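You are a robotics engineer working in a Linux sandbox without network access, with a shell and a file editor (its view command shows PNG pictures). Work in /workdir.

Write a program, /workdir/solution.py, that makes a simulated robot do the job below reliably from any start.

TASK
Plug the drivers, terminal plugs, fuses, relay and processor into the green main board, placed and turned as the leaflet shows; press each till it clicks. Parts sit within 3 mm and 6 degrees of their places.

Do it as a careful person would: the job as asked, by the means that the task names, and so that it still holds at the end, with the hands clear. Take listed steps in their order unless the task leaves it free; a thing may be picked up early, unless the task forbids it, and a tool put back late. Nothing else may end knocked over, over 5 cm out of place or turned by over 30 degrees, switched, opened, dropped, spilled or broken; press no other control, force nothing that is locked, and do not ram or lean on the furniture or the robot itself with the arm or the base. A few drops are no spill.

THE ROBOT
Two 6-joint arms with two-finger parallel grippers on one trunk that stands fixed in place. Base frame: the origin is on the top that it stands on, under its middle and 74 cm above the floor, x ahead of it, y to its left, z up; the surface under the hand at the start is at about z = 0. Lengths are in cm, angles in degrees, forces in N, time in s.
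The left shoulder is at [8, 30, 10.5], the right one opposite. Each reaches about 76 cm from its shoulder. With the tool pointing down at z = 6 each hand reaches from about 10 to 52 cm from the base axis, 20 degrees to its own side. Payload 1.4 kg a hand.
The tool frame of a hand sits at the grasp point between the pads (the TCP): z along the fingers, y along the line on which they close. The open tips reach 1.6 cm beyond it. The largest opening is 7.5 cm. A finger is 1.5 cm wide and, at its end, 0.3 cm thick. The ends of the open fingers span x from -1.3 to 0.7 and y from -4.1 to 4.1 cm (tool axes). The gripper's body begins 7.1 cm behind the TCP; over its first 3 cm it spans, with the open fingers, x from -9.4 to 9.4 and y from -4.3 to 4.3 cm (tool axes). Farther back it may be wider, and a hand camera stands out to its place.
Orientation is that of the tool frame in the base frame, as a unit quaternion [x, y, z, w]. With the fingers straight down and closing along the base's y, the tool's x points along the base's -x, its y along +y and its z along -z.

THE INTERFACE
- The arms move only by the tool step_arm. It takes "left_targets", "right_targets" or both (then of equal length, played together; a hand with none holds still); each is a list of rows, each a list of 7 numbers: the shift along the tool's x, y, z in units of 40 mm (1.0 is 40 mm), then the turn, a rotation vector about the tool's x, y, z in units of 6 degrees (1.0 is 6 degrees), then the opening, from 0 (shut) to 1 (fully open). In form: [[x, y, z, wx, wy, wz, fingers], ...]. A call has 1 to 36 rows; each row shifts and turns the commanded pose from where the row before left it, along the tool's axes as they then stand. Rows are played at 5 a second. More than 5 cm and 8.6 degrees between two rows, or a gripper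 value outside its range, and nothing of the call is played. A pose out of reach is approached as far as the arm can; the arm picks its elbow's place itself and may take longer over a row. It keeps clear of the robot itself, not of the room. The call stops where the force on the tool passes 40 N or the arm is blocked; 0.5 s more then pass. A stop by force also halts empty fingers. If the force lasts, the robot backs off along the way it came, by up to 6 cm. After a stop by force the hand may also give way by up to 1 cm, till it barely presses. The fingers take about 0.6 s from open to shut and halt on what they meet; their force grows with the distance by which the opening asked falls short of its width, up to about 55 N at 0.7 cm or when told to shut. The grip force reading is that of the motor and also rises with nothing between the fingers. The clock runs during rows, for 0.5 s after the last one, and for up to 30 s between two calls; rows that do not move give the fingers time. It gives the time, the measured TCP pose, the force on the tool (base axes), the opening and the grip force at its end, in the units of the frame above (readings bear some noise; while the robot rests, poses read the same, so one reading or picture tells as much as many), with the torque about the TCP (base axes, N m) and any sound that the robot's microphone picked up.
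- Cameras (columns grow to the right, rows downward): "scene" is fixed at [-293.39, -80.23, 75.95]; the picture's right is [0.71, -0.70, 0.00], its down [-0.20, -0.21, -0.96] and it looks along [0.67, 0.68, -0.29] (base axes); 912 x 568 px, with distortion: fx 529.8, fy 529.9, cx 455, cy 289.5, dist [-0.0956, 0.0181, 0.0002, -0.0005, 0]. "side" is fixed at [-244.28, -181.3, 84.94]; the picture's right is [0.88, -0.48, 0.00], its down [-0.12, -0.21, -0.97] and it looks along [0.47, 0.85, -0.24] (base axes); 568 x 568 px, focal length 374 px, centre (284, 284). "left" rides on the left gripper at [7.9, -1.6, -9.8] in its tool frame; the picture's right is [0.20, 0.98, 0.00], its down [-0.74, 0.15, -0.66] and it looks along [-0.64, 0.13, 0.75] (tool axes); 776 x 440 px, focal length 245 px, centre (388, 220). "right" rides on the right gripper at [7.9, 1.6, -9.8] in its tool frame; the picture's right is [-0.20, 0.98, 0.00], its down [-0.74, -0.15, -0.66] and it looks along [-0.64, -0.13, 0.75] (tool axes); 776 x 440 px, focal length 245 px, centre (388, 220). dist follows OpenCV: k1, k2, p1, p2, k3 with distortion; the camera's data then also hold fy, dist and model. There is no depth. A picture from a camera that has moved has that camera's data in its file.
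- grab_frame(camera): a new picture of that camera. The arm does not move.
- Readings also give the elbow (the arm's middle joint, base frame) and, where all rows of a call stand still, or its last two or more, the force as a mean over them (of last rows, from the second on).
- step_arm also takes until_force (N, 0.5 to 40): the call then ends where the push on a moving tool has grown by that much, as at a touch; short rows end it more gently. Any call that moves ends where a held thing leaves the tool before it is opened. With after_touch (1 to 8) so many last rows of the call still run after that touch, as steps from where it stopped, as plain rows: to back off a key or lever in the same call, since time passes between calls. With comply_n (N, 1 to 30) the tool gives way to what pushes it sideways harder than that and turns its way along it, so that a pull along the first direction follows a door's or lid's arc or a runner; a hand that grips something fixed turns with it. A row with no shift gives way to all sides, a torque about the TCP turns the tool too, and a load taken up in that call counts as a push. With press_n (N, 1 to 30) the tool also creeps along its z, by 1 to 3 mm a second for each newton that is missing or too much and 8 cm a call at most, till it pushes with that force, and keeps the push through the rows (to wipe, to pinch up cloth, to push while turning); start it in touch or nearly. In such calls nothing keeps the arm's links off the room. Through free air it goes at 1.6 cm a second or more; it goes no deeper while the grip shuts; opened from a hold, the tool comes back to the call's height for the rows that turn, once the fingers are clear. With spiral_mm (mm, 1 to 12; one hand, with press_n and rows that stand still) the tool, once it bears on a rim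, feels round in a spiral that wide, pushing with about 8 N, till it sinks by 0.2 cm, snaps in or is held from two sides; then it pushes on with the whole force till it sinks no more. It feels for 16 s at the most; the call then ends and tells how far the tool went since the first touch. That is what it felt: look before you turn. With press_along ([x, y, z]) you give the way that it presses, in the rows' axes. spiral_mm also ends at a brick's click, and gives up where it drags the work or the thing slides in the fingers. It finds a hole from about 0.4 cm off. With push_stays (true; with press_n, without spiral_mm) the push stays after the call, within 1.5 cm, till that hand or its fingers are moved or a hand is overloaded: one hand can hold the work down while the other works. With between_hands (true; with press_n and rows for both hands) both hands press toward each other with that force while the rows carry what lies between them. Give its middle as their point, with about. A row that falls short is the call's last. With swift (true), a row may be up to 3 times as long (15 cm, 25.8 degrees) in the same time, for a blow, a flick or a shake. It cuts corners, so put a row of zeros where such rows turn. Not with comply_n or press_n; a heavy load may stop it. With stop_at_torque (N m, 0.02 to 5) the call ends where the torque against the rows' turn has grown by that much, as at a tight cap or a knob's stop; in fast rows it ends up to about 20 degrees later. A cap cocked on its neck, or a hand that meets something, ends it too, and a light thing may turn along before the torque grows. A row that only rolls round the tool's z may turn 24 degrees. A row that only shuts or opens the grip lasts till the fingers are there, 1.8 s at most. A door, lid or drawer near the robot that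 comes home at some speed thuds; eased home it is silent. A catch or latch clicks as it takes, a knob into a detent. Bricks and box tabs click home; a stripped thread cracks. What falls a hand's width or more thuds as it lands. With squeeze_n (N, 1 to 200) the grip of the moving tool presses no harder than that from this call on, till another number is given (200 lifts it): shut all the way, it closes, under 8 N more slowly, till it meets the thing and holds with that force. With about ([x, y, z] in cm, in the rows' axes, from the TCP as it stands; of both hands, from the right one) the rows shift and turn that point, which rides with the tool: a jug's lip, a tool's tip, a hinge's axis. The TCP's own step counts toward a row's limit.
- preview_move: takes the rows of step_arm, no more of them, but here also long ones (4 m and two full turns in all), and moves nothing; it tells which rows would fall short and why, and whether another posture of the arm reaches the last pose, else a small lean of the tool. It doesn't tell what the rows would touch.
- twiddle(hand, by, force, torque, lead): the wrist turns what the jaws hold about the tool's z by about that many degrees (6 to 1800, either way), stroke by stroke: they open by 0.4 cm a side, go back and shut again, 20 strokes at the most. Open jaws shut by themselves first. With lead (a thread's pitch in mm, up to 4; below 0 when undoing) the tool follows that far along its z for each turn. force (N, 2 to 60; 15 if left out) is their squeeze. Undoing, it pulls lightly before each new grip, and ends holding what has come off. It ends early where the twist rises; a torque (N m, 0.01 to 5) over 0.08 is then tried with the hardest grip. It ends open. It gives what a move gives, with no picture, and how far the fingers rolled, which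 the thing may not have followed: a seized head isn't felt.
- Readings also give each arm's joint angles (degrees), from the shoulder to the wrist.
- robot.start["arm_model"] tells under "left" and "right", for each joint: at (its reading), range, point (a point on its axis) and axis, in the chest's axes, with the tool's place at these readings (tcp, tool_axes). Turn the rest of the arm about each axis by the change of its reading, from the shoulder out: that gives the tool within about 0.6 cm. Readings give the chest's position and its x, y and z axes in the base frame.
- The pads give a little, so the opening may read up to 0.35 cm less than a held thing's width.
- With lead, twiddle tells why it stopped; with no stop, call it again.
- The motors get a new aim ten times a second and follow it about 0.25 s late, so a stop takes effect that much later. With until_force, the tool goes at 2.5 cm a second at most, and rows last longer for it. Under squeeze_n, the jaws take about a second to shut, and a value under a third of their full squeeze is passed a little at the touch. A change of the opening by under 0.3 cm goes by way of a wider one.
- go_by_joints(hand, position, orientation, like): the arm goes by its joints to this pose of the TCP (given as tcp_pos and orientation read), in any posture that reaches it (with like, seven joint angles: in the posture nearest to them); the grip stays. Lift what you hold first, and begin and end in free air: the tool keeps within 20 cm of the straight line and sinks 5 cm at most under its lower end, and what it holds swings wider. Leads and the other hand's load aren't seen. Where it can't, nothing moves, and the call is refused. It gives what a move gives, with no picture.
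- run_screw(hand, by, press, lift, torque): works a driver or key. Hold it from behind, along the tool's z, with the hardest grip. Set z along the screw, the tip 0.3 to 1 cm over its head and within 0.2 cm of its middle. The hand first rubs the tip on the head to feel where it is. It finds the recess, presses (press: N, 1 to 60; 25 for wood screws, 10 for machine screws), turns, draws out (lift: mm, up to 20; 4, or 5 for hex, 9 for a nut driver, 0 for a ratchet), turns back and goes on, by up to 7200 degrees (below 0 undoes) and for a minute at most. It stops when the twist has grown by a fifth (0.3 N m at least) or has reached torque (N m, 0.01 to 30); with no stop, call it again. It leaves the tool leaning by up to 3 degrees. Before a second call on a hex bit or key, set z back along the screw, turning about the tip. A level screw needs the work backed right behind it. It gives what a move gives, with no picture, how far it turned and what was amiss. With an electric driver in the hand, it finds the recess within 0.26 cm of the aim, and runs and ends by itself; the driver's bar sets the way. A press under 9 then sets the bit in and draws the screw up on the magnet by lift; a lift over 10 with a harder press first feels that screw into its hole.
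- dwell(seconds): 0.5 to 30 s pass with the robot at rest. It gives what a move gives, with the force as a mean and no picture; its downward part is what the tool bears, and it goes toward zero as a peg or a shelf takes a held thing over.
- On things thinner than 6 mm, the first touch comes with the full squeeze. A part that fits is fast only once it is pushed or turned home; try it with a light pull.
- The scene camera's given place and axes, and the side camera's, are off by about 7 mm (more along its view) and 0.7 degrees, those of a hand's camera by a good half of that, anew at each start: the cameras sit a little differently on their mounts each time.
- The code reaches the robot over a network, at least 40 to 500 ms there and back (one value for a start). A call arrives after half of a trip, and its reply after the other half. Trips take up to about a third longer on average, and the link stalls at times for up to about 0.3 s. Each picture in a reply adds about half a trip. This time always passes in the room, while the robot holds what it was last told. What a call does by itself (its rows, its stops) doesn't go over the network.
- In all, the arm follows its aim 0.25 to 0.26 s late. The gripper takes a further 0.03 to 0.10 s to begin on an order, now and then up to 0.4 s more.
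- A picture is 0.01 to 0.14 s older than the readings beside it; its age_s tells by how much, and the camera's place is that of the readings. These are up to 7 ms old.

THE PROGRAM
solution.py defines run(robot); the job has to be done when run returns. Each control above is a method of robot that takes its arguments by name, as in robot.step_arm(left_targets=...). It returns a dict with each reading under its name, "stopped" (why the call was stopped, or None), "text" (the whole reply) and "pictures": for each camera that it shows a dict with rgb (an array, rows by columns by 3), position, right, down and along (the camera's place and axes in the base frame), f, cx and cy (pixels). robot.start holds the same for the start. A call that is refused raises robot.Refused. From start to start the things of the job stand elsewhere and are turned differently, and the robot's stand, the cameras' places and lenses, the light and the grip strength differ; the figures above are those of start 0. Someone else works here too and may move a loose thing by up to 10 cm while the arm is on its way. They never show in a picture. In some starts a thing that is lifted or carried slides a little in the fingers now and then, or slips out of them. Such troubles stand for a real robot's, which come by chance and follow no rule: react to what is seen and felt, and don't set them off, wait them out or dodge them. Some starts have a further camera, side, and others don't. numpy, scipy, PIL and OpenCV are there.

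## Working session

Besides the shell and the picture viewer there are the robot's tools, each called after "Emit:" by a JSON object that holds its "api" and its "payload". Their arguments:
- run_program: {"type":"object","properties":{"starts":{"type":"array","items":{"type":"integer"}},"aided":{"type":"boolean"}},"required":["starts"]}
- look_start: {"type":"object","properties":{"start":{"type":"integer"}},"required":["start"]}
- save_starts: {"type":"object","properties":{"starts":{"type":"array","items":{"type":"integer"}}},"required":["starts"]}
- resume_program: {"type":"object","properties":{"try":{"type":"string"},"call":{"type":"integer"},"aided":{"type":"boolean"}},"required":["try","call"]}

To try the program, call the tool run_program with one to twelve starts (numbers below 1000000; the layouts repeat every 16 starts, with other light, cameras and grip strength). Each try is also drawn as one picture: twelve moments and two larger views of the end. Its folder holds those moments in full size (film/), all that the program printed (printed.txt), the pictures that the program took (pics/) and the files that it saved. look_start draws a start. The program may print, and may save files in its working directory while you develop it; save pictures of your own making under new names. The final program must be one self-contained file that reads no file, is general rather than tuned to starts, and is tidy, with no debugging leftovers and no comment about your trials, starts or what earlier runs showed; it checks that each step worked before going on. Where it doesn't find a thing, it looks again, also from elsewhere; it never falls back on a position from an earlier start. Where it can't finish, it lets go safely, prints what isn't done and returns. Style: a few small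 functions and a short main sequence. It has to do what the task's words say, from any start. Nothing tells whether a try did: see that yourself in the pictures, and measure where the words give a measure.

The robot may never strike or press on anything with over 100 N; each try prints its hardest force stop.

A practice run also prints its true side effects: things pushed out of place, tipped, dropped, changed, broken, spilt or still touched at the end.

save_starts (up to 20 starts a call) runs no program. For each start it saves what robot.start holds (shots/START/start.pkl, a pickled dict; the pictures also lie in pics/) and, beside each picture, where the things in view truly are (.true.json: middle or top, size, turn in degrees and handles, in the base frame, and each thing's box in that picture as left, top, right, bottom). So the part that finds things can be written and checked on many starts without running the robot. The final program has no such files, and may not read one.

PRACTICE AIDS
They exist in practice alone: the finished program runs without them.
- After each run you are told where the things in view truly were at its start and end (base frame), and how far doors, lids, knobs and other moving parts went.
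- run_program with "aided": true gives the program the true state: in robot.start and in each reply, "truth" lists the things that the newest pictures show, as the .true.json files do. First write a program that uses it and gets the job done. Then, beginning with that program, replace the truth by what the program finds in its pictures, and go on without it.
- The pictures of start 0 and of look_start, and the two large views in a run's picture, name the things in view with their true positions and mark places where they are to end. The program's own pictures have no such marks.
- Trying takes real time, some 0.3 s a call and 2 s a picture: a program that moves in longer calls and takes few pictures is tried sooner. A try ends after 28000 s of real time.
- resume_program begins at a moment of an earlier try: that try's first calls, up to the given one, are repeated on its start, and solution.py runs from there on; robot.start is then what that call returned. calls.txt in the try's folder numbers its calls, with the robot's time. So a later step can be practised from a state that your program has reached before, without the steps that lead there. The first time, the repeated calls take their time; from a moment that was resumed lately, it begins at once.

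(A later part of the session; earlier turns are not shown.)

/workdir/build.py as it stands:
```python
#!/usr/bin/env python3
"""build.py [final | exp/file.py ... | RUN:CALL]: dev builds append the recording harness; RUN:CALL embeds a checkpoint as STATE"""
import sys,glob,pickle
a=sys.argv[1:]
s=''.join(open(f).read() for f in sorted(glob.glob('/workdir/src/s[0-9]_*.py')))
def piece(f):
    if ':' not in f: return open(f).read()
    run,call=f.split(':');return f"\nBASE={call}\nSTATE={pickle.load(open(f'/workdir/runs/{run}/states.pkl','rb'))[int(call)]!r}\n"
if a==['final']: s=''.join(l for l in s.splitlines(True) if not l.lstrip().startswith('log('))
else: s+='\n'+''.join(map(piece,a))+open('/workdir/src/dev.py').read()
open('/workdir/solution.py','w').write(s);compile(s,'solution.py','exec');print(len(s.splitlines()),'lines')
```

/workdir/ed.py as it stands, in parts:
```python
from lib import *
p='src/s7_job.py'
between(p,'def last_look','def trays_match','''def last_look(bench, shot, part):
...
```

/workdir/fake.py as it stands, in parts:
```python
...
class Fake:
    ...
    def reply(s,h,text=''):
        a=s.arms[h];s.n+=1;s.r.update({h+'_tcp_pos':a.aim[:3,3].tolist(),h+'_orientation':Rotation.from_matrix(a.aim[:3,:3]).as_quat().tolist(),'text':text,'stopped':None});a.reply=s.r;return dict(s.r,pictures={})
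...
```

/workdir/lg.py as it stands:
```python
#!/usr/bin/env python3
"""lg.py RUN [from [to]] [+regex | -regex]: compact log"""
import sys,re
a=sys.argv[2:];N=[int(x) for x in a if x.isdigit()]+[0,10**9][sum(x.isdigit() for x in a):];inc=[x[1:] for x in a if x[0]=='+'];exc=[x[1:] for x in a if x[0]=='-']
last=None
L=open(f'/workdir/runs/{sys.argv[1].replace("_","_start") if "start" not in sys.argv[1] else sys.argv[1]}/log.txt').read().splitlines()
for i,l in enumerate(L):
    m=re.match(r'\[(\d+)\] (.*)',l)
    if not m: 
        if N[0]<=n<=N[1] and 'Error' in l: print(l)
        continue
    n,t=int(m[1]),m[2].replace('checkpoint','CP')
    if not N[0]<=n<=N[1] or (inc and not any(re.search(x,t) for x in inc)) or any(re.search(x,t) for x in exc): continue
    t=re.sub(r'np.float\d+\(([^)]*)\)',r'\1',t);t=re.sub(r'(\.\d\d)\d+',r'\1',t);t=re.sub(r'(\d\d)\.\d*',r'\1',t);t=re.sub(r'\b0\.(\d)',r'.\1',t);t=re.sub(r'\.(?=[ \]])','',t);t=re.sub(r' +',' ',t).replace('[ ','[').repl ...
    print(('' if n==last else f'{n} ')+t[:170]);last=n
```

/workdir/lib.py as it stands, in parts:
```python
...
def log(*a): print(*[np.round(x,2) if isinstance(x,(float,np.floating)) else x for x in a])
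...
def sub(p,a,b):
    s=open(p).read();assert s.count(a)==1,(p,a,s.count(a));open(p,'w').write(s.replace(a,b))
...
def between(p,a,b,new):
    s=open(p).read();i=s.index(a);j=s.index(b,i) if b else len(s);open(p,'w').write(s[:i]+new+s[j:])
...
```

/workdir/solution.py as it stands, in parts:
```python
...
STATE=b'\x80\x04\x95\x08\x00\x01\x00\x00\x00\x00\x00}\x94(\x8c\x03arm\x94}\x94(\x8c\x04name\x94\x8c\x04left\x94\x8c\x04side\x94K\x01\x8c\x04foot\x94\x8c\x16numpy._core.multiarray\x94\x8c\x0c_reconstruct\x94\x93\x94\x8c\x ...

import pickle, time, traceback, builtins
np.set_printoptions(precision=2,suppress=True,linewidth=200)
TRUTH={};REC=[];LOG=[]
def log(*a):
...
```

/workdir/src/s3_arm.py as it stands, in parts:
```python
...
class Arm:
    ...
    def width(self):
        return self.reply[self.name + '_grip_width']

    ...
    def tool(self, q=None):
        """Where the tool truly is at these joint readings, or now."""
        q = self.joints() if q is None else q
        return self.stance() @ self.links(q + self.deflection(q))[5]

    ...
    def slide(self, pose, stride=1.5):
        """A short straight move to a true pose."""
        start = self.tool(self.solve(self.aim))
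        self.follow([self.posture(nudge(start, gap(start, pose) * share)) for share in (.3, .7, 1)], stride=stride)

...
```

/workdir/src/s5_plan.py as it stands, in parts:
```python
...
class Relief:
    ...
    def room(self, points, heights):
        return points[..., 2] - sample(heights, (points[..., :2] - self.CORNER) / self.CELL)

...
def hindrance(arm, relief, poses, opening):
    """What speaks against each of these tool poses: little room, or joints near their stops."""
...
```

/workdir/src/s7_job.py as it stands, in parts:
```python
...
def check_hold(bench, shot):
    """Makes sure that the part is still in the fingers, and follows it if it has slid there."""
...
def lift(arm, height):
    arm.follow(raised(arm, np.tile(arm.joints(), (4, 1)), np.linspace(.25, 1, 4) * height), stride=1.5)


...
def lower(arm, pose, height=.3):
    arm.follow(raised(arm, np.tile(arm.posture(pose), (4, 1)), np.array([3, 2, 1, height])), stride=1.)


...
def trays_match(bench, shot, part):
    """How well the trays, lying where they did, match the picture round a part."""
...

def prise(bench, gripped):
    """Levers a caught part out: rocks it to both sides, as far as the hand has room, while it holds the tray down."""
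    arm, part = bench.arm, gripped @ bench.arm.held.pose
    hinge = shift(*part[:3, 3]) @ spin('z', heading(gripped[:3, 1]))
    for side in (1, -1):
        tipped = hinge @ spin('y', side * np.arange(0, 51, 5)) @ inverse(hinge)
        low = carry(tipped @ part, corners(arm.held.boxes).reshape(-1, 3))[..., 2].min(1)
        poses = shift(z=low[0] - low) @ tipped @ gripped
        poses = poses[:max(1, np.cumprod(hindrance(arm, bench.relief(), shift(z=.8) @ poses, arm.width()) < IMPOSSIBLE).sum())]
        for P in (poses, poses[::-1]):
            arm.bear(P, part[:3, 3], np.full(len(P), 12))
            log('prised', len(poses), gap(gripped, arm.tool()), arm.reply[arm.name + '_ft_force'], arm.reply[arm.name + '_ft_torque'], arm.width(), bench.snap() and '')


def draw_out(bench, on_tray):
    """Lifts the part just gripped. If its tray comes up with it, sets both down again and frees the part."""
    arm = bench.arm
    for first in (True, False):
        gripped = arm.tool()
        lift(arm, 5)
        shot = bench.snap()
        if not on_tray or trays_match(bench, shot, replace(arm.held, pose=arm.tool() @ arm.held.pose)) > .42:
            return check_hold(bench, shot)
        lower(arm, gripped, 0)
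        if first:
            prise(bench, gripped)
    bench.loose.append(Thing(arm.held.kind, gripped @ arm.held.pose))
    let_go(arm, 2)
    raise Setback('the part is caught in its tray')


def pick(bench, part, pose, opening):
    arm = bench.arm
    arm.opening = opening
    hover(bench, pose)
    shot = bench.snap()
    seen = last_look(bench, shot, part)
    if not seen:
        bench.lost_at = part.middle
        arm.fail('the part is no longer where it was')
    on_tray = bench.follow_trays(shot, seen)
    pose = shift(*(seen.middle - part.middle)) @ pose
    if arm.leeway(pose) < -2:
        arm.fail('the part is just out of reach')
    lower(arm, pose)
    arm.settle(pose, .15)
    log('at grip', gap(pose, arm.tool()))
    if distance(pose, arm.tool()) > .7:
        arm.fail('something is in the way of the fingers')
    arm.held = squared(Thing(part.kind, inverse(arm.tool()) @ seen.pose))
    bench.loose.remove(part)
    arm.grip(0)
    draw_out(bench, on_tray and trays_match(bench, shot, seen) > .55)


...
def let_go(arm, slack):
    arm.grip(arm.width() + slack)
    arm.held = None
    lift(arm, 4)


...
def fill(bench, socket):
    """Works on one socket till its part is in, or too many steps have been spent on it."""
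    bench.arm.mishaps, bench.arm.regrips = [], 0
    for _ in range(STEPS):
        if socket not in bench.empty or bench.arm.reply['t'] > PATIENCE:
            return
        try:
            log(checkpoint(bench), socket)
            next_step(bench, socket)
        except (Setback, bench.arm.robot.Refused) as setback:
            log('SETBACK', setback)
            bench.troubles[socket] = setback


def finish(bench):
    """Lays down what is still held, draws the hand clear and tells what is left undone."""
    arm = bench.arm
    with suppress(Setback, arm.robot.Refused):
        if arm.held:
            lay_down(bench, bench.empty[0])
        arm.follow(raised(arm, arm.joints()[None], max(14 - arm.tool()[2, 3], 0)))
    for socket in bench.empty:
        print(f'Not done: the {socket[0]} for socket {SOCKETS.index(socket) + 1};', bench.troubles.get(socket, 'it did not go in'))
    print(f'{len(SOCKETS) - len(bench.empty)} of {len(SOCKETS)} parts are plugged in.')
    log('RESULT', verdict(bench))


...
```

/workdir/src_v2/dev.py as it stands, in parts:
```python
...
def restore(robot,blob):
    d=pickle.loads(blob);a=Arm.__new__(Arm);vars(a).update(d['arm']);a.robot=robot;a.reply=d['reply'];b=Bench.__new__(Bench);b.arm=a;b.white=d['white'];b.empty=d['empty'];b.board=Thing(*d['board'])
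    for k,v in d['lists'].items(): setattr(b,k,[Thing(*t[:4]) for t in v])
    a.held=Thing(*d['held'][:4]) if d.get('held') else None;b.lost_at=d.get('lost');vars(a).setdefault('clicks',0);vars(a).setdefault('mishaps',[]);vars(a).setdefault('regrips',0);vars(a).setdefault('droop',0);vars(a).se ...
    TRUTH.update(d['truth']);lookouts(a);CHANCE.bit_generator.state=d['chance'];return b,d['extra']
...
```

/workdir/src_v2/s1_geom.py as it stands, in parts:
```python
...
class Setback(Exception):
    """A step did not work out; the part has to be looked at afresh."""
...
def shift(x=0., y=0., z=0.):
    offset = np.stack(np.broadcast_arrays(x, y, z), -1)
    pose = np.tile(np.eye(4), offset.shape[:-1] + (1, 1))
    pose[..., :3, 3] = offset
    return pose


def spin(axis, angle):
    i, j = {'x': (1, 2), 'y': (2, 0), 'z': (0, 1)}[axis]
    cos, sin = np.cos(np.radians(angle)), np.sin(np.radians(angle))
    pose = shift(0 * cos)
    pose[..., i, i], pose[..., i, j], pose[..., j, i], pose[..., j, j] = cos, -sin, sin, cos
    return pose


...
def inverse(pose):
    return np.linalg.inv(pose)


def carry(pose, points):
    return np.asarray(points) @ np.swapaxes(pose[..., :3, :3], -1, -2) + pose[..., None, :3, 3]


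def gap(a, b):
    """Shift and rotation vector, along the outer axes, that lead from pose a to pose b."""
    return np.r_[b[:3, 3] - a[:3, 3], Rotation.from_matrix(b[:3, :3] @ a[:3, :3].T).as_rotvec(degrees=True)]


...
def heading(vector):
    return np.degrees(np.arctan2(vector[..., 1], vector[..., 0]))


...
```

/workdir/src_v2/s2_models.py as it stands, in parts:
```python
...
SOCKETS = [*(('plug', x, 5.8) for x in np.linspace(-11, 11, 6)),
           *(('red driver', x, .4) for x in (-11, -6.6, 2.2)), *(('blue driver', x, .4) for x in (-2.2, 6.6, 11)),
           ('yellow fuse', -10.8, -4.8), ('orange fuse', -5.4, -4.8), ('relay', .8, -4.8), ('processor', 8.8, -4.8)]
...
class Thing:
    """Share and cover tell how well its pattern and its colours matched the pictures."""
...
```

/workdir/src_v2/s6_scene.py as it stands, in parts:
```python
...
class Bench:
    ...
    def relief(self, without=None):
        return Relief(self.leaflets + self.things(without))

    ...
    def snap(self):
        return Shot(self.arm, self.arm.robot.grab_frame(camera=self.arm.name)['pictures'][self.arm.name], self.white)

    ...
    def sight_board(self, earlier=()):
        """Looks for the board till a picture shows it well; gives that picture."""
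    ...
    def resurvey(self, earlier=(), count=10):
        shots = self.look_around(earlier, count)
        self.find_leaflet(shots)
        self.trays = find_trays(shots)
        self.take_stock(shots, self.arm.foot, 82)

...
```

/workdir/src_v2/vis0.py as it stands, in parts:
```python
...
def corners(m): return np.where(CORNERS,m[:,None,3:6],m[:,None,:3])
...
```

```bash
cd /workdir && cat src/s5*
```

```text
# ---------------------------------------------------------------- getting about

class Relief:
    """The height of whatever stands on the table."""
    CELL, CORNER, SHAPE = .2, np.array([-30, -110]), (1100, 650)

    def __init__(self, things):
        heights = np.zeros(self.SHAPE, np.float32)
        blocks = [block for thing in things for block in thing.corners]
        for block in sorted(blocks, key=lambda block: block[:, 2].max()):
            outline = np.int32(np.rint((block[:, :2] - self.CORNER) / self.CELL))
            cv2.fillConvexPoly(heights, cv2.convexHull(outline), block[:, 2].max())
        self.fine, self.medium, self.coarse = (grow(heights, radius) for radius in (1, 4, 11))

    def room(self, points, heights):
        return points[..., 2] - sample(heights, (points[..., :2] - self.CORNER) / self.CELL)

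    def headroom(self, arm, q):
        """How far the hand is above the height at which it may travel, over parts not yet seen too."""
        load = [carry(arm.tool(q), arm.held.corners[:3].reshape(-1, 3))] if arm.held else []
        points = np.concatenate([*arm.outline(arm.tool(q), max(arm.opening, arm.width())), *load], -2)
        return np.minimum(self.room(points, self.coarse) - 1.5, points[..., 2] - 5.5).min(-1)


def raised(arm, q, height, outward=0.):
    """The postures that put the tool above these, leaning outward no more than its reach demands."""
    turn = spin('z', -arm.side * q[:, 0])
    pose = turn @ shift(outward, 0, height) @ inverse(turn) @ arm.tool(q)
    pivot = shift(*pose[:, :3, 3].T) @ turn
    options = pivot @ spin('y', -np.arange(0, 90, 2.)[:, None]) @ inverse(pivot) @ pose
    best = np.minimum(arm.leeway(options), 0).argmax(0)
    return np.clip(arm.posture(options[best, np.arange(len(q))]), JOINT_LOW, JOINT_HIGH)


def travel(arm, relief, goal, extra=0.):
    """Goes up, across and down to a posture, round the robot's body; after a balk, by a slightly different way."""
    line = np.linspace(arm.solve(arm.aim), goal, 21)
    detour = np.outer(CHANCE.normal([0, 1, 1], [0, 1, 1]) * min(arm.balks, 3), np.linspace(1, 0, len(line)))
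    for _ in range(5):
        route = raised(arm, line - np.outer(detour[2], [2, 0, 0, 0, 0, 0]), maximum_filter(detour[0], 3), detour[1])
        detour -= np.minimum([relief.headroom(arm, route) - extra, *arm.elbow_room(route) - 2], 0)
    if arm.balks:
        arm.follow(route[:1])
        arm.anchor()
    arm.follow(route[:1], route[1:], [goal])
    arm.balks = 0
    arm.anchor()


@cache
def lookouts(arm):
    """Many postures, with the first joint at zero, in which the camera looks down at the table."""
    q = CHANCE.uniform(JOINT_LOW + 4, JOINT_HIGH - 4, (250000, 6)) * [0, 1, 1, 1, 1, 1]
    q = q[(np.abs(q[:, 1:4].sum(1) - 165) < 55) & (np.abs(q[:, 4] - 90) < 50)]
    tool = arm.links(q)[5]
    return q[(tool[:, 2, 3] > 7) & (tool[:, 2, 3] < 28) & (tool[:, 0, 3] > 22)]


def effort(arm, q):
    """About how many seconds the way to these postures takes."""
    now, then = arm.links(arm.solve(arm.aim))[5], arm.links(q)[5]
    return np.maximum(distance(now, then) / 20, np.linalg.norm(q - arm.solve(arm.aim), axis=-1) / 45)


def first_clear(arm, relief, q, cost, radius=90.):
    """The cheapest of these postures that keeps clear of things and within the radius of the arm's foot."""
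    for batch in np.array_split(q[np.argsort(cost)], len(q) // 200 + 1):
        extent = np.linalg.norm(arm.outline(arm.tool(batch), arm.opening)[1][..., :2] - arm.foot[:2], axis=-1).max(-1)
        clear = (relief.headroom(arm, batch) > 0) & (arm.elbow_room(batch).min(0) > 3) & (extent < radius)
        if clear.any():
            return batch[clear.argmax()]
    raise Setback('there is no place to look from')


def vantage(arm, relief, points, away, earlier, radius):
    """A posture that shows the points from about that far above, and otherwise than the earlier shots did."""
    middle = points.mean(0)
    q = np.tile(lookouts(arm), (3, 1))
    q[:, 0] = -arm.side * heading(middle - arm.foot) + CHANCE.normal(0, 20, len(q))
    camera = arm.tool(q) @ arm.mount()
    ray = camera[:, :3, 3] - middle
    useful = (np.abs(q[:, 0]) < 115) & (np.linalg.norm(ray, axis=1) < away + 15)
    q, camera, ray = q[useful], camera[useful], ray[useful]
    shown = sample(open_view(arm.mount(), arm.opening, 14), project(carry(inverse(camera), points))).mean(1)
    cost = np.abs(np.linalg.norm(ray, axis=1) - away) / 2 + 25 * np.maximum(.78 - unit(ray)[:, 2], 0) - 25 * shown + effort(arm, q)
    for shot in earlier:
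        alike = 16 * np.maximum(unit(ray) @ unit(shot.camera[:3, 3] - middle) - .55, 0)
        cost += alike / len(earlier) + 8 * np.exp(-np.linalg.norm((q - shot.joints) * [1, 1, 1, 1, 1, .5], axis=1) / 50)
    return first_clear(arm, relief, q, cost, radius)


def overview(arm, relief, earlier, radius):
    """A posture that shows much of what the earlier shots left out of the arm's range."""
    points = np.stack(combinations(np.arange(-6, 82, 4.), np.arange(-20, 76, 4.) * arm.side, [1]), -1)
    points = points[np.linalg.norm(points - arm.foot, axis=1) < 74]
    view = open_view(arm.mount(), arm.opening, 14)
    seen = sum((np.minimum(sharpness(shot.camera, view, points), 1) for shot in earlier), np.zeros(len(points)))
    q = CHANCE.permutation(lookouts(arm))[:3000]
    q[:, 0] = CHANCE.uniform(-60, 90, len(q))
    gain = np.minimum(sharpness(arm.tool(q) @ arm.mount(), view, points), 1) @ np.exp(-2 * seen)
    return first_clear(arm, relief, q, -gain / (effort(arm, q) + 8), radius)


# ---------------------------------------------------------------- choosing grips

IMPOSSIBLE, RISKY, DETOUR, FINGERTIP = 100, 24, 14, 1.6
SIDES = np.array([*spin('z', np.arange(0, 360, 90)), *spin('x', np.array([90, -90]))])


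def hindrance(arm, relief, poses, opening):
    """What speaks against each of these tool poses: little room, or joints near their stops."""
    leeway = arm.leeway(poses)
    cost = .3 * np.maximum(10 - leeway, 0) + 3 * IMPOSSIBLE * (leeway < 0) + 3 * IMPOSSIBLE * (poses[:, 2, 2] > -.4)
    for mishap in arm.mishaps:
        cost += 12 * np.exp(-angle_between(poses, mishap) / 25) * (distance(poses, mishap) < 7)
    able = cost < IMPOSSIBLE
    opening = np.resize(opening, len(poses))[able]
    tips, hand = arm.outline(poses[able], opening)
    elbow_room = arm.elbow_room(arm.posture(shift(z=[[0], [3.5]]) @ poses[able])).min((0, 1))
    room = np.min([relief.room(tips, relief.fine).min(1) + .08, relief.room(hand, relief.medium).min(1), elbow_room], 0)
    cost[able] += (np.where(room < 0, IMPOSSIBLE - 30 * room, 0) + 4 * np.clip(-relief.room(tips, relief.medium).min(1), 0, 1)
                   + 2 * np.clip(1.2 - relief.room(hand, relief.coarse).min(1), 0, 2) + 5 * np.maximum(2 - elbow_room, 0) ** 2)
    return cost


def stretch(arm, poses):
    """What speaks against reaching so far that little is left for corrections."""
    return np.maximum(JOINT_LOW[2] + 13 - arm.posture(poses)[:, 2], 0)


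def pinch(kind, choices):
    """For rows of side, pitch, lean, twist, depth, offset and slack: the tool's pose in the part's frame,
    the opening to come with, the width gripped, and what speaks against such a grip."""
    side, pitch, lean, twist, depth, offset, slack = choices.T
    frames, middle, model = SIDES[np.int32(side)], body_middle(kind), MODELS[kind]
    half = np.r_[model[0, 3:5], middle[2] - TONGUE]
    turns, axes = frames @ spin('y', pitch) @ DOWN @ spin('x', lean) @ spin('z', twist), np.abs(frames[:, :3, 1])
    poses = shift(*(middle - axes * [0, 0, TONGUE / 2]).T) @ turns @ shift(offset, 0, depth - FINGERTIP)
    width = axes @ (2 * half + [0, 0, TONGUE])
    pads = carry(poses, width[:, None, None] * [(0, -.5, 0), (0, .5, 0)] + [0, 0, FINGERTIP - .3])
    overlap = (half - np.abs(pads - middle) + 9 * axes[:, None]).min((1, 2))
    opening = 2 * (np.abs(carry(inverse(poses), corners(model[:10]).reshape(-1, 3))[..., 1]).max(1) + slack)
    cost = ((lean ** 2 + twist ** 2) / 60 + 3 * np.abs(offset) + 2 * np.abs(.7 - depth) + 5 * np.abs(1.1 - slack)
            + 25 * np.maximum(.35 - overlap, 0) + 3 * axes[:, 2] + IMPOSSIBLE * ((overlap < 0) | (slack < .35)))
    return poses, np.minimum(opening, FULL_OPENING), width, cost


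def seating_cost(arm, relief, seats, grips, width, margin):
    """What speaks against plugging a part in, for each seat and each grip; a steep view of it is best."""
    low = carry(grips, finger_points(3)[:, :2].reshape(-1, 3))[..., 2].min(1)
    able = (low > TONGUE + margin) & (np.abs(grips[:, :2, 1]).max(1) > .995) & (grips[:, 2, 2] < -.45)
    cost = np.full((len(seats), len(grips)), 3. * IMPOSSIBLE)
    slant = 7 * (1 - unit((grips[able] @ arm.mount())[:, :3, 3])[:, 2]) + 4 * (1 + grips[able, 2, 2])
    width = np.resize(width, len(grips))[able]
    for row, seat in zip(cost, seats):
        poses = seat @ grips[able]
        pressing = arm.braced(poses, seat[:3, 3], 14)
        cramped = (8 * np.maximum(1 - arm.elbow_room(pressing).min(0), 0) + np.abs(pressing - np.clip(pressing, JOINT_LOW, JOINT_HIGH)).sum(1) / 2
                   + 7 * np.maximum(3.5 - relief.room((poses @ arm.mount())[:, :3, 3], relief.coarse), 0))
        row[able] = hindrance(arm, relief, poses, width + 1) + slant + np.minimum(cramped, 25)
    return cost


def square_choices(slacks=(.6, 1.1)):
    return np.stack(combinations(range(6), np.arange(-180, 180, 3), [0], [0], np.arange(-.3, .8, .15), [0], slacks), 1)


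@cache
def layings(kind):
    """The poses in which a part can be laid down on the origin, and what speaks against each."""
    turns = upended(rests(kind)) @ shift(*-body_middle(kind))
    unsteady = sum(9 * ((rests(kind) @ rests(kind, rock).T).max(1) < .999) for rock in (10, 17))
    return shift(z=-carry(turns, corners(MODELS[kind]).reshape(-1, 3))[..., 2].min(1)) @ turns, unsteady


def table_cost(arm, kind, grips, opening):
    """What speaks against each grip on a part that lies on the bare table, for each way it can lie."""
    level = (layings(kind)[0] @ grips[:, None])[..., 2, :]
    tips, rest = ((level[..., :3] @ np.swapaxes(points, -1, -2)).min(2) + level[..., 3] for points in arm.hand(opening))
    return (IMPOSSIBLE * ((tips < -.3) | (rest < 0) | (np.abs(level[..., 1]) > .3)) + 2 * np.clip(1.2 - rest, 0, 2)).T


class Outlook:
    """What is left to do with a part: to plug it in, after laying it down and gripping it anew if need be."""

    def __init__(self, arm, relief, kind, seats):
        self.arm, self.relief, self.kind, self.seats = arm, relief, kind, seats
        self.grips, self.opening, width, risk = pinch(kind, square_choices([1.1]))
        seating, table = seating_cost(arm, relief, seats, self.grips, width, .4).min(0), table_cost(arm, kind, self.grips, self.opening)
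        self.when_laid = np.full(len(table), 2. * IMPOSSIBLE)
        for _ in range(4):
            self.when_gripped = risk + np.minimum(seating, (table + self.when_laid[:, None]).min(0))
            self.when_laid = DETOUR + 4 * arm.regrips + layings(kind)[1] + (table + self.when_gripped).min(1)
        self.promising = np.argsort(table + self.when_gripped, 1)[:, np.r_[:150, 150:1500:7]]

    def cost(self, grips, width):
        laid = table_cost(self.arm, self.kind, grips, width + 2) + self.when_laid[:, None]
        return np.minimum(seating_cost(self.arm, self.relief, self.seats, grips, width, .4).min(0), laid.min(0))


def bred(choices, cost, spread, scales):
    """The cheapest choice, and chance variants of the cheaper ones."""
    choices = np.repeat(choices[np.argsort(cost)[:int(20 + 200 * spread ** 3)]], int(24 / spread ** .5), 0)
    choices[1:] += CHANCE.normal(0, spread, choices[1:].shape) * scales
    return choices


def plan_grip(arm, relief, part, outlook):
    """The best grip on a part: its whole cost, its risk, the tool's pose and the opening. If no square grip
    will do, skewed ones are bred from the least bad."""
    choices = square_choices()
    for spread in (1, .7, .5, .3, .2, .1, 0):
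        grips, opening, width, risk = pinch(part.kind, choices)
        poses = part.pose @ grips
        risk += np.maximum(hindrance(arm, relief, poses, opening), hindrance(arm, outlook.relief, poses, width)) + stretch(arm, poses)
        cost = risk + np.minimum(outlook.cost(grips, width), 90) + 90 * (risk > RISKY)
        best = cost.argmin()
        if not spread or (spread == 1 and risk[best] < RISKY):
            log('grip', cost[best], risk[best], choices[best], 'tilt', np.degrees(np.arccos(-poses[best, 2, 2])), arm.posture(poses[best]).round())
            return cost[best], risk[best], poses[best], opening[best]
        choices = bred(choices, cost, spread, (0, 10, 18, 18, .4, .4, .3))


def free_spots(arm, relief, things, count=5):
    """Bare places within easy reach that lie among the things, and so on the table."""
    places = CHART[::2, ::2].reshape(-1, 3)
    edges = ConvexHull(np.vstack([thing.corners.reshape(-1, 3)[:, :2] for thing in things])).equations
    room = sample(cv2.distanceTransform(np.uint8(relief.fine == 0), cv2.DIST_L2, 5), (places[:, :2] - relief.CORNER) / relief.CELL) * relief.CELL
    room = np.minimum(room, 2 - (places[:, :2] @ edges[:, :2].T + edges[:, 2]).max(1))
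    value = np.minimum(room, 7) + 5 * np.minimum(room, 4) - np.maximum(np.abs(np.linalg.norm((places - arm.foot)[:, :2], axis=1) - 36) - 6, 0) / 3
    value -= np.linalg.norm(places - arm.tool()[:3, 3], axis=1) / 40
    for _ in range(count):
        spot = places[value.argmax()]
        yield spot
        value[np.linalg.norm(places - spot, axis=1) < 7] = -np.inf


def plan_rest(arm, spots, outlook):
    """The pose in which to lay the held part down so that it can then be gripped well. If the hand can put it in
    no steady pose, it is set down just as it is held."""
    held, (lying, unsteady) = arm.held, layings(arm.held.kind)
    places = np.vstack([shift(*spot) @ spin('z', np.arange(0, 360, 15)) for spot in spots])
    poses, ways = np.vstack([place @ lying for place in places]), np.resize(np.arange(len(lying)), len(places) * len(lying))
    cost = hindrance(arm, outlook.relief, shift(z=.3) @ poses @ inverse(held.pose), arm.width() + 2)
    cost += IMPOSSIBLE * (np.abs((lying @ inverse(held.pose))[ways, 2, 1]) > .4)
    best = [i for i in np.argsort(cost + outlook.when_laid[ways])[:240] if cost[i] < IMPOSSIBLE]
    if not best:
        poses = places @ shift(z=max(held.corners[..., 2].max(), FINGERTIP)) @ DOWN
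        return poses[hindrance(arm, outlook.relief, poses, arm.width() + 2).argmin()] @ held.pose
    cost = (cost + unsteady[ways])[best] + [
        (outlook.when_gripped[some] + hindrance(arm, outlook.relief, pose @ outlook.grips[some], outlook.opening[some])).min()
        for pose, some in zip(poses[best], outlook.promising[ways[best]])]
    log('rest', cost.min(), 'up', poses[best[cost.argmin()], 2, :3], poses[best[cost.argmin()], :2, 3], arm.posture(poses[best[cost.argmin()]] @ inverse(held.pose)).round())
    return poses[best[cost.argmin()]]


def raking(arm, cleared, part, choices):
    """For rows of direction, length, gap behind the part, tilt, lean and roll: the pose in which shut fingers
    begin to rake the part, the way that they go, and what speaks against it."""
    direction, length, behind, tilt, lean, roll = choices.T
    ways, own, (floor, top) = spin('z', direction)[:, :3, 0], Relief([part]), np.sort(part.corners[..., 2], None)[[0, -1]]
    outward = (part.middle - arm.foot)[:2]
    rear = np.r_[part.middle[:2] + (outward - 36 * unit(outward)) / 80, floor] - ways * (ways @ (part.middle - part.corners[0]).T).max(1, keepdims=True)
    starts = (shift(*(rear - ways * behind[:, None]).T) @ spin('z', heading(outward))
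              @ spin('y', tilt) @ spin('x', lean) @ spin('z', roll) @ DOWN @ shift(z=-FINGERTIP))
    tips = carry(starts, arm.hand(0.)[0])
    height, ramp = (np.maximum(tips[..., 2].min(1) - own.room(tips + ahead[:, None], own.fine).min(1) - floor, 0)
                    for ahead in (0 * ways, ways * np.maximum(behind - .9, 0)[:, None]))
    starts = shift(z=floor + np.maximum(height - .3, 0) - tips[..., 2].min(1)) @ starts
    swept = part.corners[0] * [1, 1, 0] + [0, 0, floor] + np.multiply.outer([.25, .5, .75, 1], ways * (length - 1.5)[:, None])[:, :, None]
    crowding = [np.clip(-cleared.room(swept, heights), 0, 1).sum(2) for heights in (cleared.fine, cleared.medium, cleared.coarse)]
    now, then = (np.abs(np.linalg.norm((place - arm.foot)[..., :2], axis=-1) - 36) for place in (part.middle, swept[-1].mean(1)))
    ways = ways * length[:, None]
    cost = (hindrance(arm, cleared, starts, 0.) + hindrance(arm, cleared, shift(*ways.T[:2], -height / 3) @ starts, 0.)
            + stretch(arm, starts) / 2 + 4 * starts[:, 2, 2] + 8 * np.abs(1.3 - behind) + (5.5 - length) ** 2
            + (6 * ramp + height * (8 + 16 * np.abs(starts[:, 2, 1]))) / (top - floor)
            + 8 * crowding[0].mean(0) + (crowding[1][-1] + crowding[2][-1]) / 2 + np.maximum(then ** 2 - max(now - 4, 8) ** 2, 0) / 8)
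    return starts, ways, cost


def plan_rake(arm, cleared, part):
    """The best way to rake a part to a roomier place in easier reach: its cost, the first pose and the way to go."""
    choices = CHANCE.uniform((0, 3, -2, -66, -25, -115), (360, 6, 2, 40, 25, 115), (15000, 6))
    for spread in (1, .7, .5, .3, .2, .1):
        starts, ways, cost = raking(arm, cleared, part, choices)
        log('rake', cost.min(), choices[cost.argmin()], arm.posture(starts[cost.argmin()]).round(), ways[cost.argmin()]) if spread < .2 else 0
        choices = bred(choices, cost, spread, (20, 1, .6, 6, 10, 20))
    return cost.min(), starts[cost.argmin()], ways[cost.argmin()]
```

```bash
cd /workdir && export OMP_NUM_THREADS=1 && cat > /tmp/e.py <<'EOF'
from lib import *
between('src/s7_job.py','def prise(','def pick(','''def prise(bench, gripped):
    """Levers a caught part out by tipping it over sideways, as far as the hand has room."""
    arm, part = bench.arm, gripped @ bench.arm.held.pose
    hinge = shift(*part[:3, 3]) @ spin('z', heading(gripped[:3, 1]))
    tipped = hinge @ spin('y', np.arange(-70, 71, 5)) @ inverse(hinge) @ part
    tipped = shift(z=part[2, 3] - carry(tipped, corners(arm.held.boxes).reshape(-1, 3))[..., 2].min(1)) @ tipped
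    poses = tipped @ inverse(arm.held.pose)
    arm.slide(poses[np.argmin(hindrance(arm, bench.relief(), shift(z=.8) @ poses, arm.width()) + 60 * np.abs(tipped[:, 2, 2]))])
    log('prised', gap(gripped, arm.tool()), arm.reply[arm.name + '_ft_force'], arm.width())


def draw_out(bench, match):
    """Lifts the part just gripped. If the trays then match the picture much worse than before, its tray has come
    up with it: both are set down again and the part is freed."""
    arm = bench.arm
    for first in (True, False):
        gripped = arm.tool()
        lift(arm, 5)
        shot = bench.snap()
        if match < .4 or trays_match(bench, shot, replace(arm.held, pose=arm.tool() @ arm.held.pose)) > match / 2:
            return check_hold(bench, shot)
        lower(arm, gripped, 0)
        if first:
            prise(bench, gripped)
    bench.loose.append(Thing(arm.held.kind, gripped @ arm.held.pose))
    let_go(arm, 2)
    bench.resurvey([bench.sight_board()])
    raise Setback('the part is caught in its tray')


''')
sub('src/s7_job.py',"draw_out(bench, on_tray and trays_match(bench, shot, seen) > .55)","draw_out(bench, on_tray and trays_match(bench, shot, seen))")
sub('src/s7_job.py',"except (Setback, bench.arm.robot.Refused) as setback:","except (Setback, ValueError, bench.arm.robot.Refused) as setback:")
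sub('src/s7_job.py',"with suppress(Setback, arm.robot.Refused):","with suppress(Setback, ValueError, arm.robot.Refused):")
sub('src/s7_job.py',"log('SETBACK', setback)","log('SETBACK', setback, '' if isinstance(setback, Setback) else traceback.format_exc())")
EOF
PYTHONPATH=. python3 /tmp/e.py; grep -n "def between" -A6 lib.py; sed -n 84,125p src/s7_job.py; ./sm.py 027 | head -80
```

```text
47:def between(p,a,b,new):
48-    s=open(p).read();i=s.index(a);j=s.index(b,i) if b else len(s);open(p,'w').write(s[:i]+new+s[j:])
49-def commanded(run,call):
50-    """arm, the poses that this call commanded (assuming aim=reading after cut calls), and the reply"""
51-    run=run.replace('_','_start');st,R=pickle.load(open(f'/workdir/runs/{run}/rec.pkl','rb'));h=[k for n,k,r in R if n=='grab_frame'][0]['camera'];arm=Arm(NS(start=st),h);aim=arm.aim
52-    for i,(n,k,r) in enumerate(R[:call]):
53-        if 'refused' in r or n in('grab_frame','preview_move'): continue
    both = np.float32(np.dstack([render(bench.trays, shot.camera, window)[1] // 3 == PAINT['teal'], crop(shot.likeness('teal'), window)]))
    drawn, seen = (smooth(both, usable, 3) - smooth(both, usable, 16))[usable > 0].T
    log('trays', (drawn @ seen + 40) / (np.linalg.norm(drawn) * np.linalg.norm(seen) + 40), drawn @ drawn, seen @ seen)
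    return (drawn @ seen + 40) / (np.linalg.norm(drawn) * np.linalg.norm(seen) + 40)


def prise(bench, gripped):
    """Levers a caught part out: rocks it to both sides, as far as the hand has room, while it holds the tray down."""
    arm, part = bench.arm, gripped @ bench.arm.held.pose
    hinge = shift(*part[:3, 3]) @ spin('z', heading(gripped[:3, 1]))
    for side in (1, -1):
        tipped = hinge @ spin('y', side * np.arange(0, 51, 5)) @ inverse(hinge)
        low = carry(tipped @ part, corners(arm.held.boxes).reshape(-1, 3))[..., 2].min(1)
        poses = shift(z=low[0] - low) @ tipped @ gripped
        poses = poses[:max(1, np.cumprod(hindrance(arm, bench.relief(), shift(z=.8) @ poses, arm.width()) < IMPOSSIBLE).sum())]
        for P in (poses, poses[::-1]):
            arm.bear(P, part[:3, 3], np.full(len(P), 12))
            log('prised', len(poses), gap(gripped, arm.tool()), arm.reply[arm.name + '_ft_force'], arm.reply[arm.name + '_ft_torque'], arm.width(), bench.snap() and '')


def draw_out(bench, on_tray):
    """Lifts the part just gripped. If its tray comes up with it, sets both down again and frees the part."""
    arm = bench.arm
    for first in (True, False):
        gripped = arm.tool()
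        lift(arm, 5)
        shot = bench.snap()
        if not on_tray or trays_match(bench, shot, replace(arm.held, pose=arm.tool() @ arm.held.pose)) > .42:
            return check_hold(bench, shot)
        lower(arm, gripped, 0)
        if first:
            prise(bench, gripped)
    bench.loose.append(Thing(arm.held.kind, gripped @ arm.held.pose))
    let_go(arm, 2)
    raise Setback('the part is caught in its tray')


def pick(bench, part, pose, opening):
    arm = bench.arm
    arm.opening = opening
    hover(bench, pose)
    shot = bench.snap()
== 027_start0 14 sockets t 3130.4 TimeoutError: dev limit
  1plu@1 RRPIc | 5plu@143 (149:no-longer)PaIc | 9red@302 DDDDDDDDDDDDDDDDDPaiaaiaLPIc | 11blu@557 P(569:something-way)P(581:something-way)PiIc | 12blu@620 PLPia(661:turned-fingers)LPaIccc | 14ora@746 R(773:no-longer)PLPLPLPLPLPLPLPLPLP(963:main-board)LPa
== 027_start1 16 sockets t 1883.1   bad [16] 
  1plu@1 RRPIc | 3plu@94 PaIc | 8red@222 Pa(237:turned-fingers)LPaIc | 12blu@369 PaIccc(400:not-sit)P{pop}Ic | 13yel@427 PLPaaIc | 16pro@538 PLPaIc
== 027_start2 1 sockets t 0.0 
  1plu@1 
== 027_start5 1 sockets t 0.0 
  1plu@1 
== 027_start6 17 sockets t 3088.1   bad [16] 
  1plu@1 RRPIc | 6plu@163 P(174:fingers-hold)PLPLPIc | 7red@242 P(259:main-board)Ic | 10blu@324 PiiLPIc | 11blu@392 (398:no-longer)PIc | 13yel@455 PLPLPLPLPLPaaLPLPLPLPLPLPL | 15rel@771 d(775:fingers-cannot)d(779:fingers-cannot)d(783:fingers-cannot)R(810:no-longer)PLPIc | 16pro@853 PaIc | 17yel@877 P(896:arm-fell).LP(959:arm-fell)LPIcc
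== 027_start7 16 sockets t 1923.1   bad [16] 
  1plu@1 RRPIc | 2plu@61 PaIc | 5plu@136 PaIc | 9red@254 PaiiLPIc | 12blu@380 PaIc | 13yel@408 (414:no-longer)PLPa(452:turned-fingers)Ic | 14ora@466 (476:stopped-row).DD(507:stopped-row)DDPLPaIc | 16pro@596 PaIc
== 027_start10 17 sockets t 3258.4 TimeoutError: dev limit
  1plu@1 RRPIc | 9red@275 (282:no-longer).P(317:fingers-hold)(332:no-longer)DP(360:something-way)DDPaaLPIc | 13yel@524 d(529:fingers-cannot)d(534:fingers-cannot)d(539:fingers-cannot)d(543:fingers-cannot)d(549:fingers-cannot)d(554:fingers-cannot)d(558:fingers-cannot)DDd(581:fingers-cannot)d(587:fingers-cannot)d(592:fingers-cannot)d(598:fingers-cann | 17yel@805 d(809:fingers-cannot)d(813:fingers-cannot)d(818:fingers-cannot)d(823:fingers-cannot)d(827:fingers-cannot)d(832:fingers-cannot)d(836:fingers-cannot)d(840:fingers-cannot)d(846:fingers-cannot)d(850:fingers-cannot)d(855:fingers-cannot
== 027_start11 29 sockets t 3143.1 TimeoutError: dev limit
  1plu@1 RRPaIc | 2plu@63 Pa(78:turned-fingers)LPIc | 3plu@111 Paa(127:turned-fingers)LPIc | 5plu@183 PLP(215:arm-fell).LPLPIc | 7red@302 P(314:arm-fell)...................... | 8red@358 (360:arm-fell)....................... | 9red@406 (408:arm-fell)....................... | 10blu@454 (456:arm-fell)....................... | 11blu@502 (504:arm-fell)....................... | 12blu@550 (552:arm-fell)....................... | 13yel@598 (600:arm-fell)....................... | 14ora@646 (648:arm-fell)....................... | 15rel@694 (696:arm-fell)....................... | 16pro@742 (744:arm-fell)....................... | 17red@790 (792:arm-fell)....................... | 18red@838 (840:arm-fell)....................... | 19red@886 (888:arm-fell)....................... | 20blu@934 (936:arm-fell)....................... | 21blu@982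 (984:arm-fell)....................... | 22blu@1030 (1032:arm-fell)....................... | 23yel@1078 (1080:arm-fell)....................... | 24ora@1126 (1128:arm-fell)....................... | 25rel@1174 (1176:arm-fell)....................... | 26pro@1222 (1224:arm-fell)....................... | 27red@1270 (1272:arm-fell)....................... | 28red@1318 (1320:arm-fell)....................... | 29red@1366 (1368:arm-fell)................
== 027_start12 17 sockets t 3291.2   bad [] 
  1plu@1 RRPaIc | 7red@249 Pa(267:main-board)Ic | 8red@281 PaIc | 9red@305 (310:arm-fell)...D(338:arm-fell)D(345:arm-fell)D(352:arm-fell)D(359:arm-fell)D(366:arm-fell)D(373:arm-fell)D(380:arm-fell)D(388:arm-fell)D(395:arm-fell)D(402:arm-fell)D(409:arm-fell)D(416:arm-fell)D(423:arm-fell)D(430:arm-fell)D(4 | 16pro@697 PaIc | 17red@727 (732:arm-fell)....D(767:arm-fell)D(774:arm-fell)D(781:arm-fell)D(788:arm-fell)D(795:arm-fell)D(810:arm-fell)Pa(830:arm-fell)L(846:no-longer).PLPIc
== 027_start13 1 sockets t 0.0 
  1plu@1 RR
== 027_start14 24 sockets t 3002.4 
  1plu@1 RRPLPIc | 12blu@408 PLPaIcc | 13yel@451 PW(469:caught-its)P(489:main-board){pop, pop}(501:main-board)LURPW(551:caught-its)PW(569:caught-its)P(600:main-board)LU(630:main-board)Pa(641:turned-fingers)LPaLP(679:main-board)LU(693:arm-fell)U(700:arm-fell)U(707:arm-fell)U(714: | 14ora@716 (717:arm-fell)....................... | 15rel@740 (741:arm-fell)....................... | 16pro@764 (765:arm-fell)....................... | 17yel@788 (789:arm-fell)....................... | 18ora@812 (813:arm-fell)....................... | 19rel@836 (837:arm-fell)....................... | 20pro@860 (861:arm-fell)....................... | 21yel@884 (885:arm-fell)....................... | 22ora@908 (909:arm-fell)....................... | 23rel@932 (933:arm-fell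)....................... | 24pro@956 (957:arm-fell).......................
== 027_start15 1 sockets t 0.0 
  1plu@1 RRTraceback (most recent call last):
  File "/tmp/e.py", line 1, in <module>
    from lib import *
  File "/workdir/lib.py", line 2, in <module>
    exec(compile(''.join(open(f).read() for f in sorted(glob.glob('/workdir/src/s[0-9]_*.py'))),'/workdir/solution.py','exec'))
    ~~~~^^^^^^^^^^^^^^^^^^^^^^^^^^^^^^^^^^^^^^^^^^^^^^^^^^^^^^^^^^^^^^^^^^^^^^^^^^^^^^^^^^^^^^^^^^^^^^^^^^^^^^^^^^^^^^^^^^^^^^^
  File "/workdir/solution.py", line 15, in <module>
    import cv2
ModuleNotFoundError: No module named 'cv2'
```

```bash
cd /workdir && export OMP_NUM_THREADS=1 && python3 - < /tmp/e.py; grep -n "ValueError\|match / 2" src/s7_job.py; cat > exp/wedge.py <<'EOF'
LIMIT=900
def run(robot):
    bench,X=restore(robot,STATE);bench.troubles={};s=[s for s in SOCKETS if s[0]=='yellow fuse'][0]
    fill(bench,s);finish(bench)
EOF
./build.py exp/wedge.py 017_start14:37
```

```text
109:        if match < .4 or trays_match(bench, shot, replace(arm.held, pose=arm.tool() @ arm.held.pose)) > match / 2:
353:        except (Setback, ValueError, bench.arm.robot.Refused) as setback:
361:    with suppress(Setback, ValueError, arm.robot.Refused):
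1757 lines
```

Emit:
{"api": "resume_program", "payload": {"try": "017_start14", "call": 37, "aided": true}}

```text
start 14: the program ran to its end; ended at 301 s after 76 calls; force stops 0; side effects: none; picture: runs/035_start14/film.png
truly, at the start (base frame, cm): green main board middle [36.8, -27.5, 1.4], turned 145.0 degrees; motor driver middle [19.3, -36.7, 1.2], turned 87.0 degrees; terminal plug middle [70.9, -44.6, 1.3], turned -13.0 degrees; terminal plug middle [68.5, -50.0, 1.3], turned -10.0 degrees; terminal plug middle [59.8, -56.4, 1.3], turned -71.0 degrees; terminal plug middle [62.6, -33.2, 1.3], turned -44.0 degrees; plug-in fuse middle [35.5, -3.1, 0.4], turned 39.0 degrees; power relay middle [59.8, -36.6, 2.6], turned 37.0 degrees; processor module middle [32.1, -49.6, 1.0], turned -95.0 degrees; drive unit parts board middle [53.5, -47.6, 1.0], turned -45.0 degrees; drive unit parts board middle [17.5, -11.5, 1.0], turned -45.0 degrees; drive unit leaflet middle [58.8, -7.0, 13.3], turned -45.0 degrees
truly, at the end (base frame, cm): green main board middle [36.8, -27.5, 1.4], turned 145.0 degrees; motor driver middle [18.7, 4.4, 1.2], turned -5.0 degrees; motor driver middle [24.7, -3.4, 2.2], turned 167.0 degrees; terminal plug middle [70.9, -44.6, 1.3], turned -13.0 degrees; terminal plug middle [68.5, -50.0, 1.3], turned -10.0 degrees; terminal plug middle [63.7, -50.6, 1.3], turned -58.0 degrees; terminal plug middle [62.6, -33.2, 1.3], turned -44.0 degrees; plug-in fuse middle [48.4, -29.8, 3.4], turned 145.0 degrees; plug-in fuse middle [35.5, -3.1, 0.4], turned 39.0 degrees; power relay middle [59.8, -36.6, 2.6], turned 37.0 degrees; processor module middle [32.1, -49.6, 1.0], turned -95.0 degrees; drive unit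 parts board middle [53.5, -47.6, 1.0], turned -45.0 degrees; drive unit parts board middle [18.2, -10.7, 1.0], turned -49.0 degrees; drive unit leaflet middle [58.8, -7.0, 13.3], turned -45.0 degrees
truly, parts that move: brown mailer left lid wing turns from 90 (shut) to 0 (open) degrees: 0 at the start, 0 to 0 on the way, 0 at the end; brown mailer left inner wall turns from 90 (shut) to 0 (open) degrees: 0 at the start, 0 to 0 on the way, 0 at the end
Not done: the plug for socket 1; it did not go in
Not done: the plug for socket 2; it did not go in
Not done: the plug for socket 3; it did not go in
Not done: the plug for socket 4; it did not go in
Not done: the plug for socket 5; it did not go in
Not done: the plug for socket 6; it did not go in
Not done: the red driver for socket 7; it did not go in
Not done: the red driver for socket 8; it did not go in
Not done: the red driver for socket 9; it did not go in
Not done: the blue driver for socket 10; it did not go in
Not done: the blue driver for socket 11; it did not go in
Not done: the blue driver for socket 12; it did not go in
Not done: the orange fuse for socket 14; it did not go in
Not done: the relay for socket 15; it did not go in
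Not done: the processor for socket 16; it did not go in
1 of 16 parts are plugged in.
real 376 s, cpu 83 s
```

```bash
cd /workdir && ./lg.py 035_14 0 200 -stock -calib | cut -c1-220 | head -70
```

```text
37 CP 37 t=98 ('yellow fuse', -10, -4.8)
grip 1.35 .2 [0 0 0 0 .6 0 1.1] tilt .06 [57 -3 127 56 90 -36]
43 upset 0
upset 0
grip 1.35 .2 [1 0 0 0 .6 0 1.1] tilt .75 [42 -4 128 56 89 38]
45 last look [-.08 .01 -.02 .04 -.25 -1.12] yellow fuse at [19 -13 2.84] r 21 up [-.01 0 1] yaw -91 sh .75 cv .82 | d [-.24 -.08 .14] tilt 1/0 dyaw -0
47 at grip [-.11 .01 .01 -.15 -.06 .09]
48 trays .82 1711 2311
50 trays .05 1702 2393
52 prised [.88 -1.79 .46 38 -1.2 -1.9] [2.0, 3.2, 7.6] 3.27
54 trays -.11 1492 1997
79 leaflet .3 [58 -6 0 0 0 -46]
SETBACK the part is caught in its tray 
CP 79 t=196 ('yellow fuse', -10, -4.8)
grip 5.21 4.18 [1 0 0 0 -.3 0 1.1] tilt 12 [36 -14 134 50 83 32]
83 upset 0
upset 0
grip 1.35 .2 [0 0 0 0 .6 0 1.1] tilt 13 [50 -14 135 49 81 -44]
85 last look [.01 -.05 0 .34 .68 .96] yellow fuse at [19 -14 3.03] r 21 up [.24 0 .97] yaw 92 sh .80 cv .55 | d [-.06 -.15 .14] tilt 14/14 dyaw 1
87 at grip [-.04 -.06 -.02 .03 .1 -.1]
88 trays .94 2230 2155
90 trays .05 2085 2110
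92 prised [1.85 .3 -.34 .04 44 1.92] [3.6, 1.9, 4.4] .81
94 trays .59 2314 2313
hold [.04 .01 .03] moved .05 share .84 width .79 tilt 40/39 dyaw 1
CP 94 t=259 ('yellow fuse', -10, -4.8)
seat [326 1.16] True [-3 46 58 76 90 29]
96 hold [.04 .01 .03] moved .05 share .74 width .79 tilt 0/0 dyaw 0
sight [.12 -.03 3.56 -.73 -.21 .23] .67 d [-.09 .12 .2] tilt 1/0 dyaw 0
99 hold [.04 -.02 .02] moved .05 share .68 width .79 tilt 0/1 dyaw 0
sight [-.1 .06 1.35 .12 .07 -.22] .65 d [-.05 .14 .19] tilt 0/1 dyaw -0
101 press 5 [8.1, -.9, 10] [-.03 .12 .49 .24 -.49 -.03]
102 SAYS heard: snap
press 10 [-.4, 1.4, 10] [-.03 -.02 .04 .26 -.02 -.03]
103 press 15 [-2.3, 1.0, 14] [-.01 -.04 -.02 .04 .04 -.14]
108 check [(.71, .9)] [.03 .06 .11 .57 -.23 .09] d [0 .04 -.06] tilt 0/1 dyaw 0
113 RESULT bad [1, 2, 3, 4, 5, 6, 7, 8, 9, 10, 11, 12, 14, 15, 16] 
```

```bash
cd /workdir; ./lg.py 027_6 252 266 -stock | cut -c1-200; echo; ./lg.py 027_1 385 412 -stock | cut -c1-200; echo; ./lg.py 027_6 165 176 -stock | cut -c1-200
```

```text
253 hold [-.1 -.04 .04] moved .06 share .72 width 2.52 tilt 1/0 dyaw 0
CP 253 t=912 ('red driver', -11, .4)
seat [.51 .51] True [6 -15 138 54 79 99]
255 hold [-.02 .03 -.01] moved .04 share .69 width 2.52 tilt 0/1 dyaw 0
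sight [.15 -.18 3.45 1.1 -.97 .51] .42 d [-.1 .07 -.03] tilt 1/1 dyaw 0
257 hold [-.03 .01 -0] moved .03 share .71 width 2.52 tilt 1/2 dyaw 1
259 SETBACK the main board has moved
CP 259 t=936 ('red driver', -11, .4)
seat [11 .52] True [43 3 122 60 98 -44]
261 hold [-.02 .04 .01] moved .04 share .7 width 2.52 tilt 0/1 dyaw 0
sight [-.02 -.07 3.47 .28 .48 -.46] .6 d [-.08 -.09 -.01] tilt 1/1 dyaw 1
263 hold [-.02 .08 -0] moved .08 share .6 width 2.52 tilt 1/0 dyaw -0
sight [0 -.16 1.37 -.14 -.29 -.13] .59 d [-.15 .01 -0] tilt 0/0 dyaw -0
265 press 5 [1.9, 2.0, 8.7] [-.03 .19 .31 .43 .04 .16]
266 SAYS heard: snap
press 10 [-1.8, -1.9, 9.7] [-.04 .23 -.11 .67 -.05 .16]

386 hold [.02 .05 -.01] moved .05 share .25 width 2.53 tilt 0/7 dyaw 1
hold slid [.13 .02 -.06] .35
hold anew [.2 .02 -.74] [-.45 -67 -.14] .24
sight [.1 .04 1.23 .38 -.1 .1] .53 d [-.16 -.15 .06] tilt 0/7 dyaw 1
388 press 5 [1.5, -2.7, 8.9] [-.2 -.24 .53 -.62 .16 -.65]
389 press 10 [-1.4, .1, 13] [-.29 -.24 .34 -.68 .52 -.51]
390 press 15 [-.1, .8, 13] [-.34 -.22 .08 -.69 .63 -.26]
391 SAYS heard: snap
press 20 [.1, -1.1, 19] [-.35 -.22 -.06 -.51 .97 -.4]
396 check [(.26, .13)] [0 0 .23 1.4 -2.89 0] d [.09 .04 -.17] tilt 0/5 dyaw 0
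398 check [(.27, .23)] [-.03 -.05 .08 -.55 -1.17 -1.36] d [.09 .04 -.17] tilt 0/5 dyaw 0
400 check [(.28, .16)] [.08 -.03 .04 1.33 -1.13 .06] d [.09 .04 -.17] tilt 0/5 dyaw 0
SETBACK the part does not sit right
CP 400 t=1359 ('blue driver', 11, .4)
grip 1.37 .8 [2 12 0 0 .3 0 1.1] tilt 12 [17 14 110 61 79 58]
404 upset 0
upset 0
grip 1.37 .8 [0 12 0 0 .3 0 1.1] tilt 18 [53 3 125 50 107 -86]
406 last look [.1 -.16 -.03 -.25 .25 -.65] blue driver at [29 15 2.82] r 28 up [-.1 .03 .99] yaw -139 sh .29 cv -.00 | d [.02 -.44 -.48] tilt 6/5 dyaw -1
409 at grip [-.01 .01 0 -.09 -.08 -.11]
411 SAYS heard: pop
412 hold [.03 .06 .02] moved .07 share .39 width 3.48 tilt 5/4 dyaw 1
hold slid [.38 0 -.2] .72
CP 412 t=1422 ('blue driver', 11, .4)
seat [.53 .53] True [49 3 123 53 102 -90]

167 upset 0
upset 0
grip 23 4.81 [4 129 0 0 -.15 0 1.1] tilt 51 [-15 29 101 28 139 67]
169 last look [-.05 .11 -.01 -.02 .02 1.57] plug at [44 -51 .78] r 45 up [0 1 -0] yaw 94 sh .52 cv -.80 | d [.09 .02 .08] tilt 90/90 dyaw 2
171 at grip [-.01 .09 .02 .29 .04 -.06]
174 SETBACK the fingers hold nothing
CP 174 t=645 ('plug', 11, 5.8)
```

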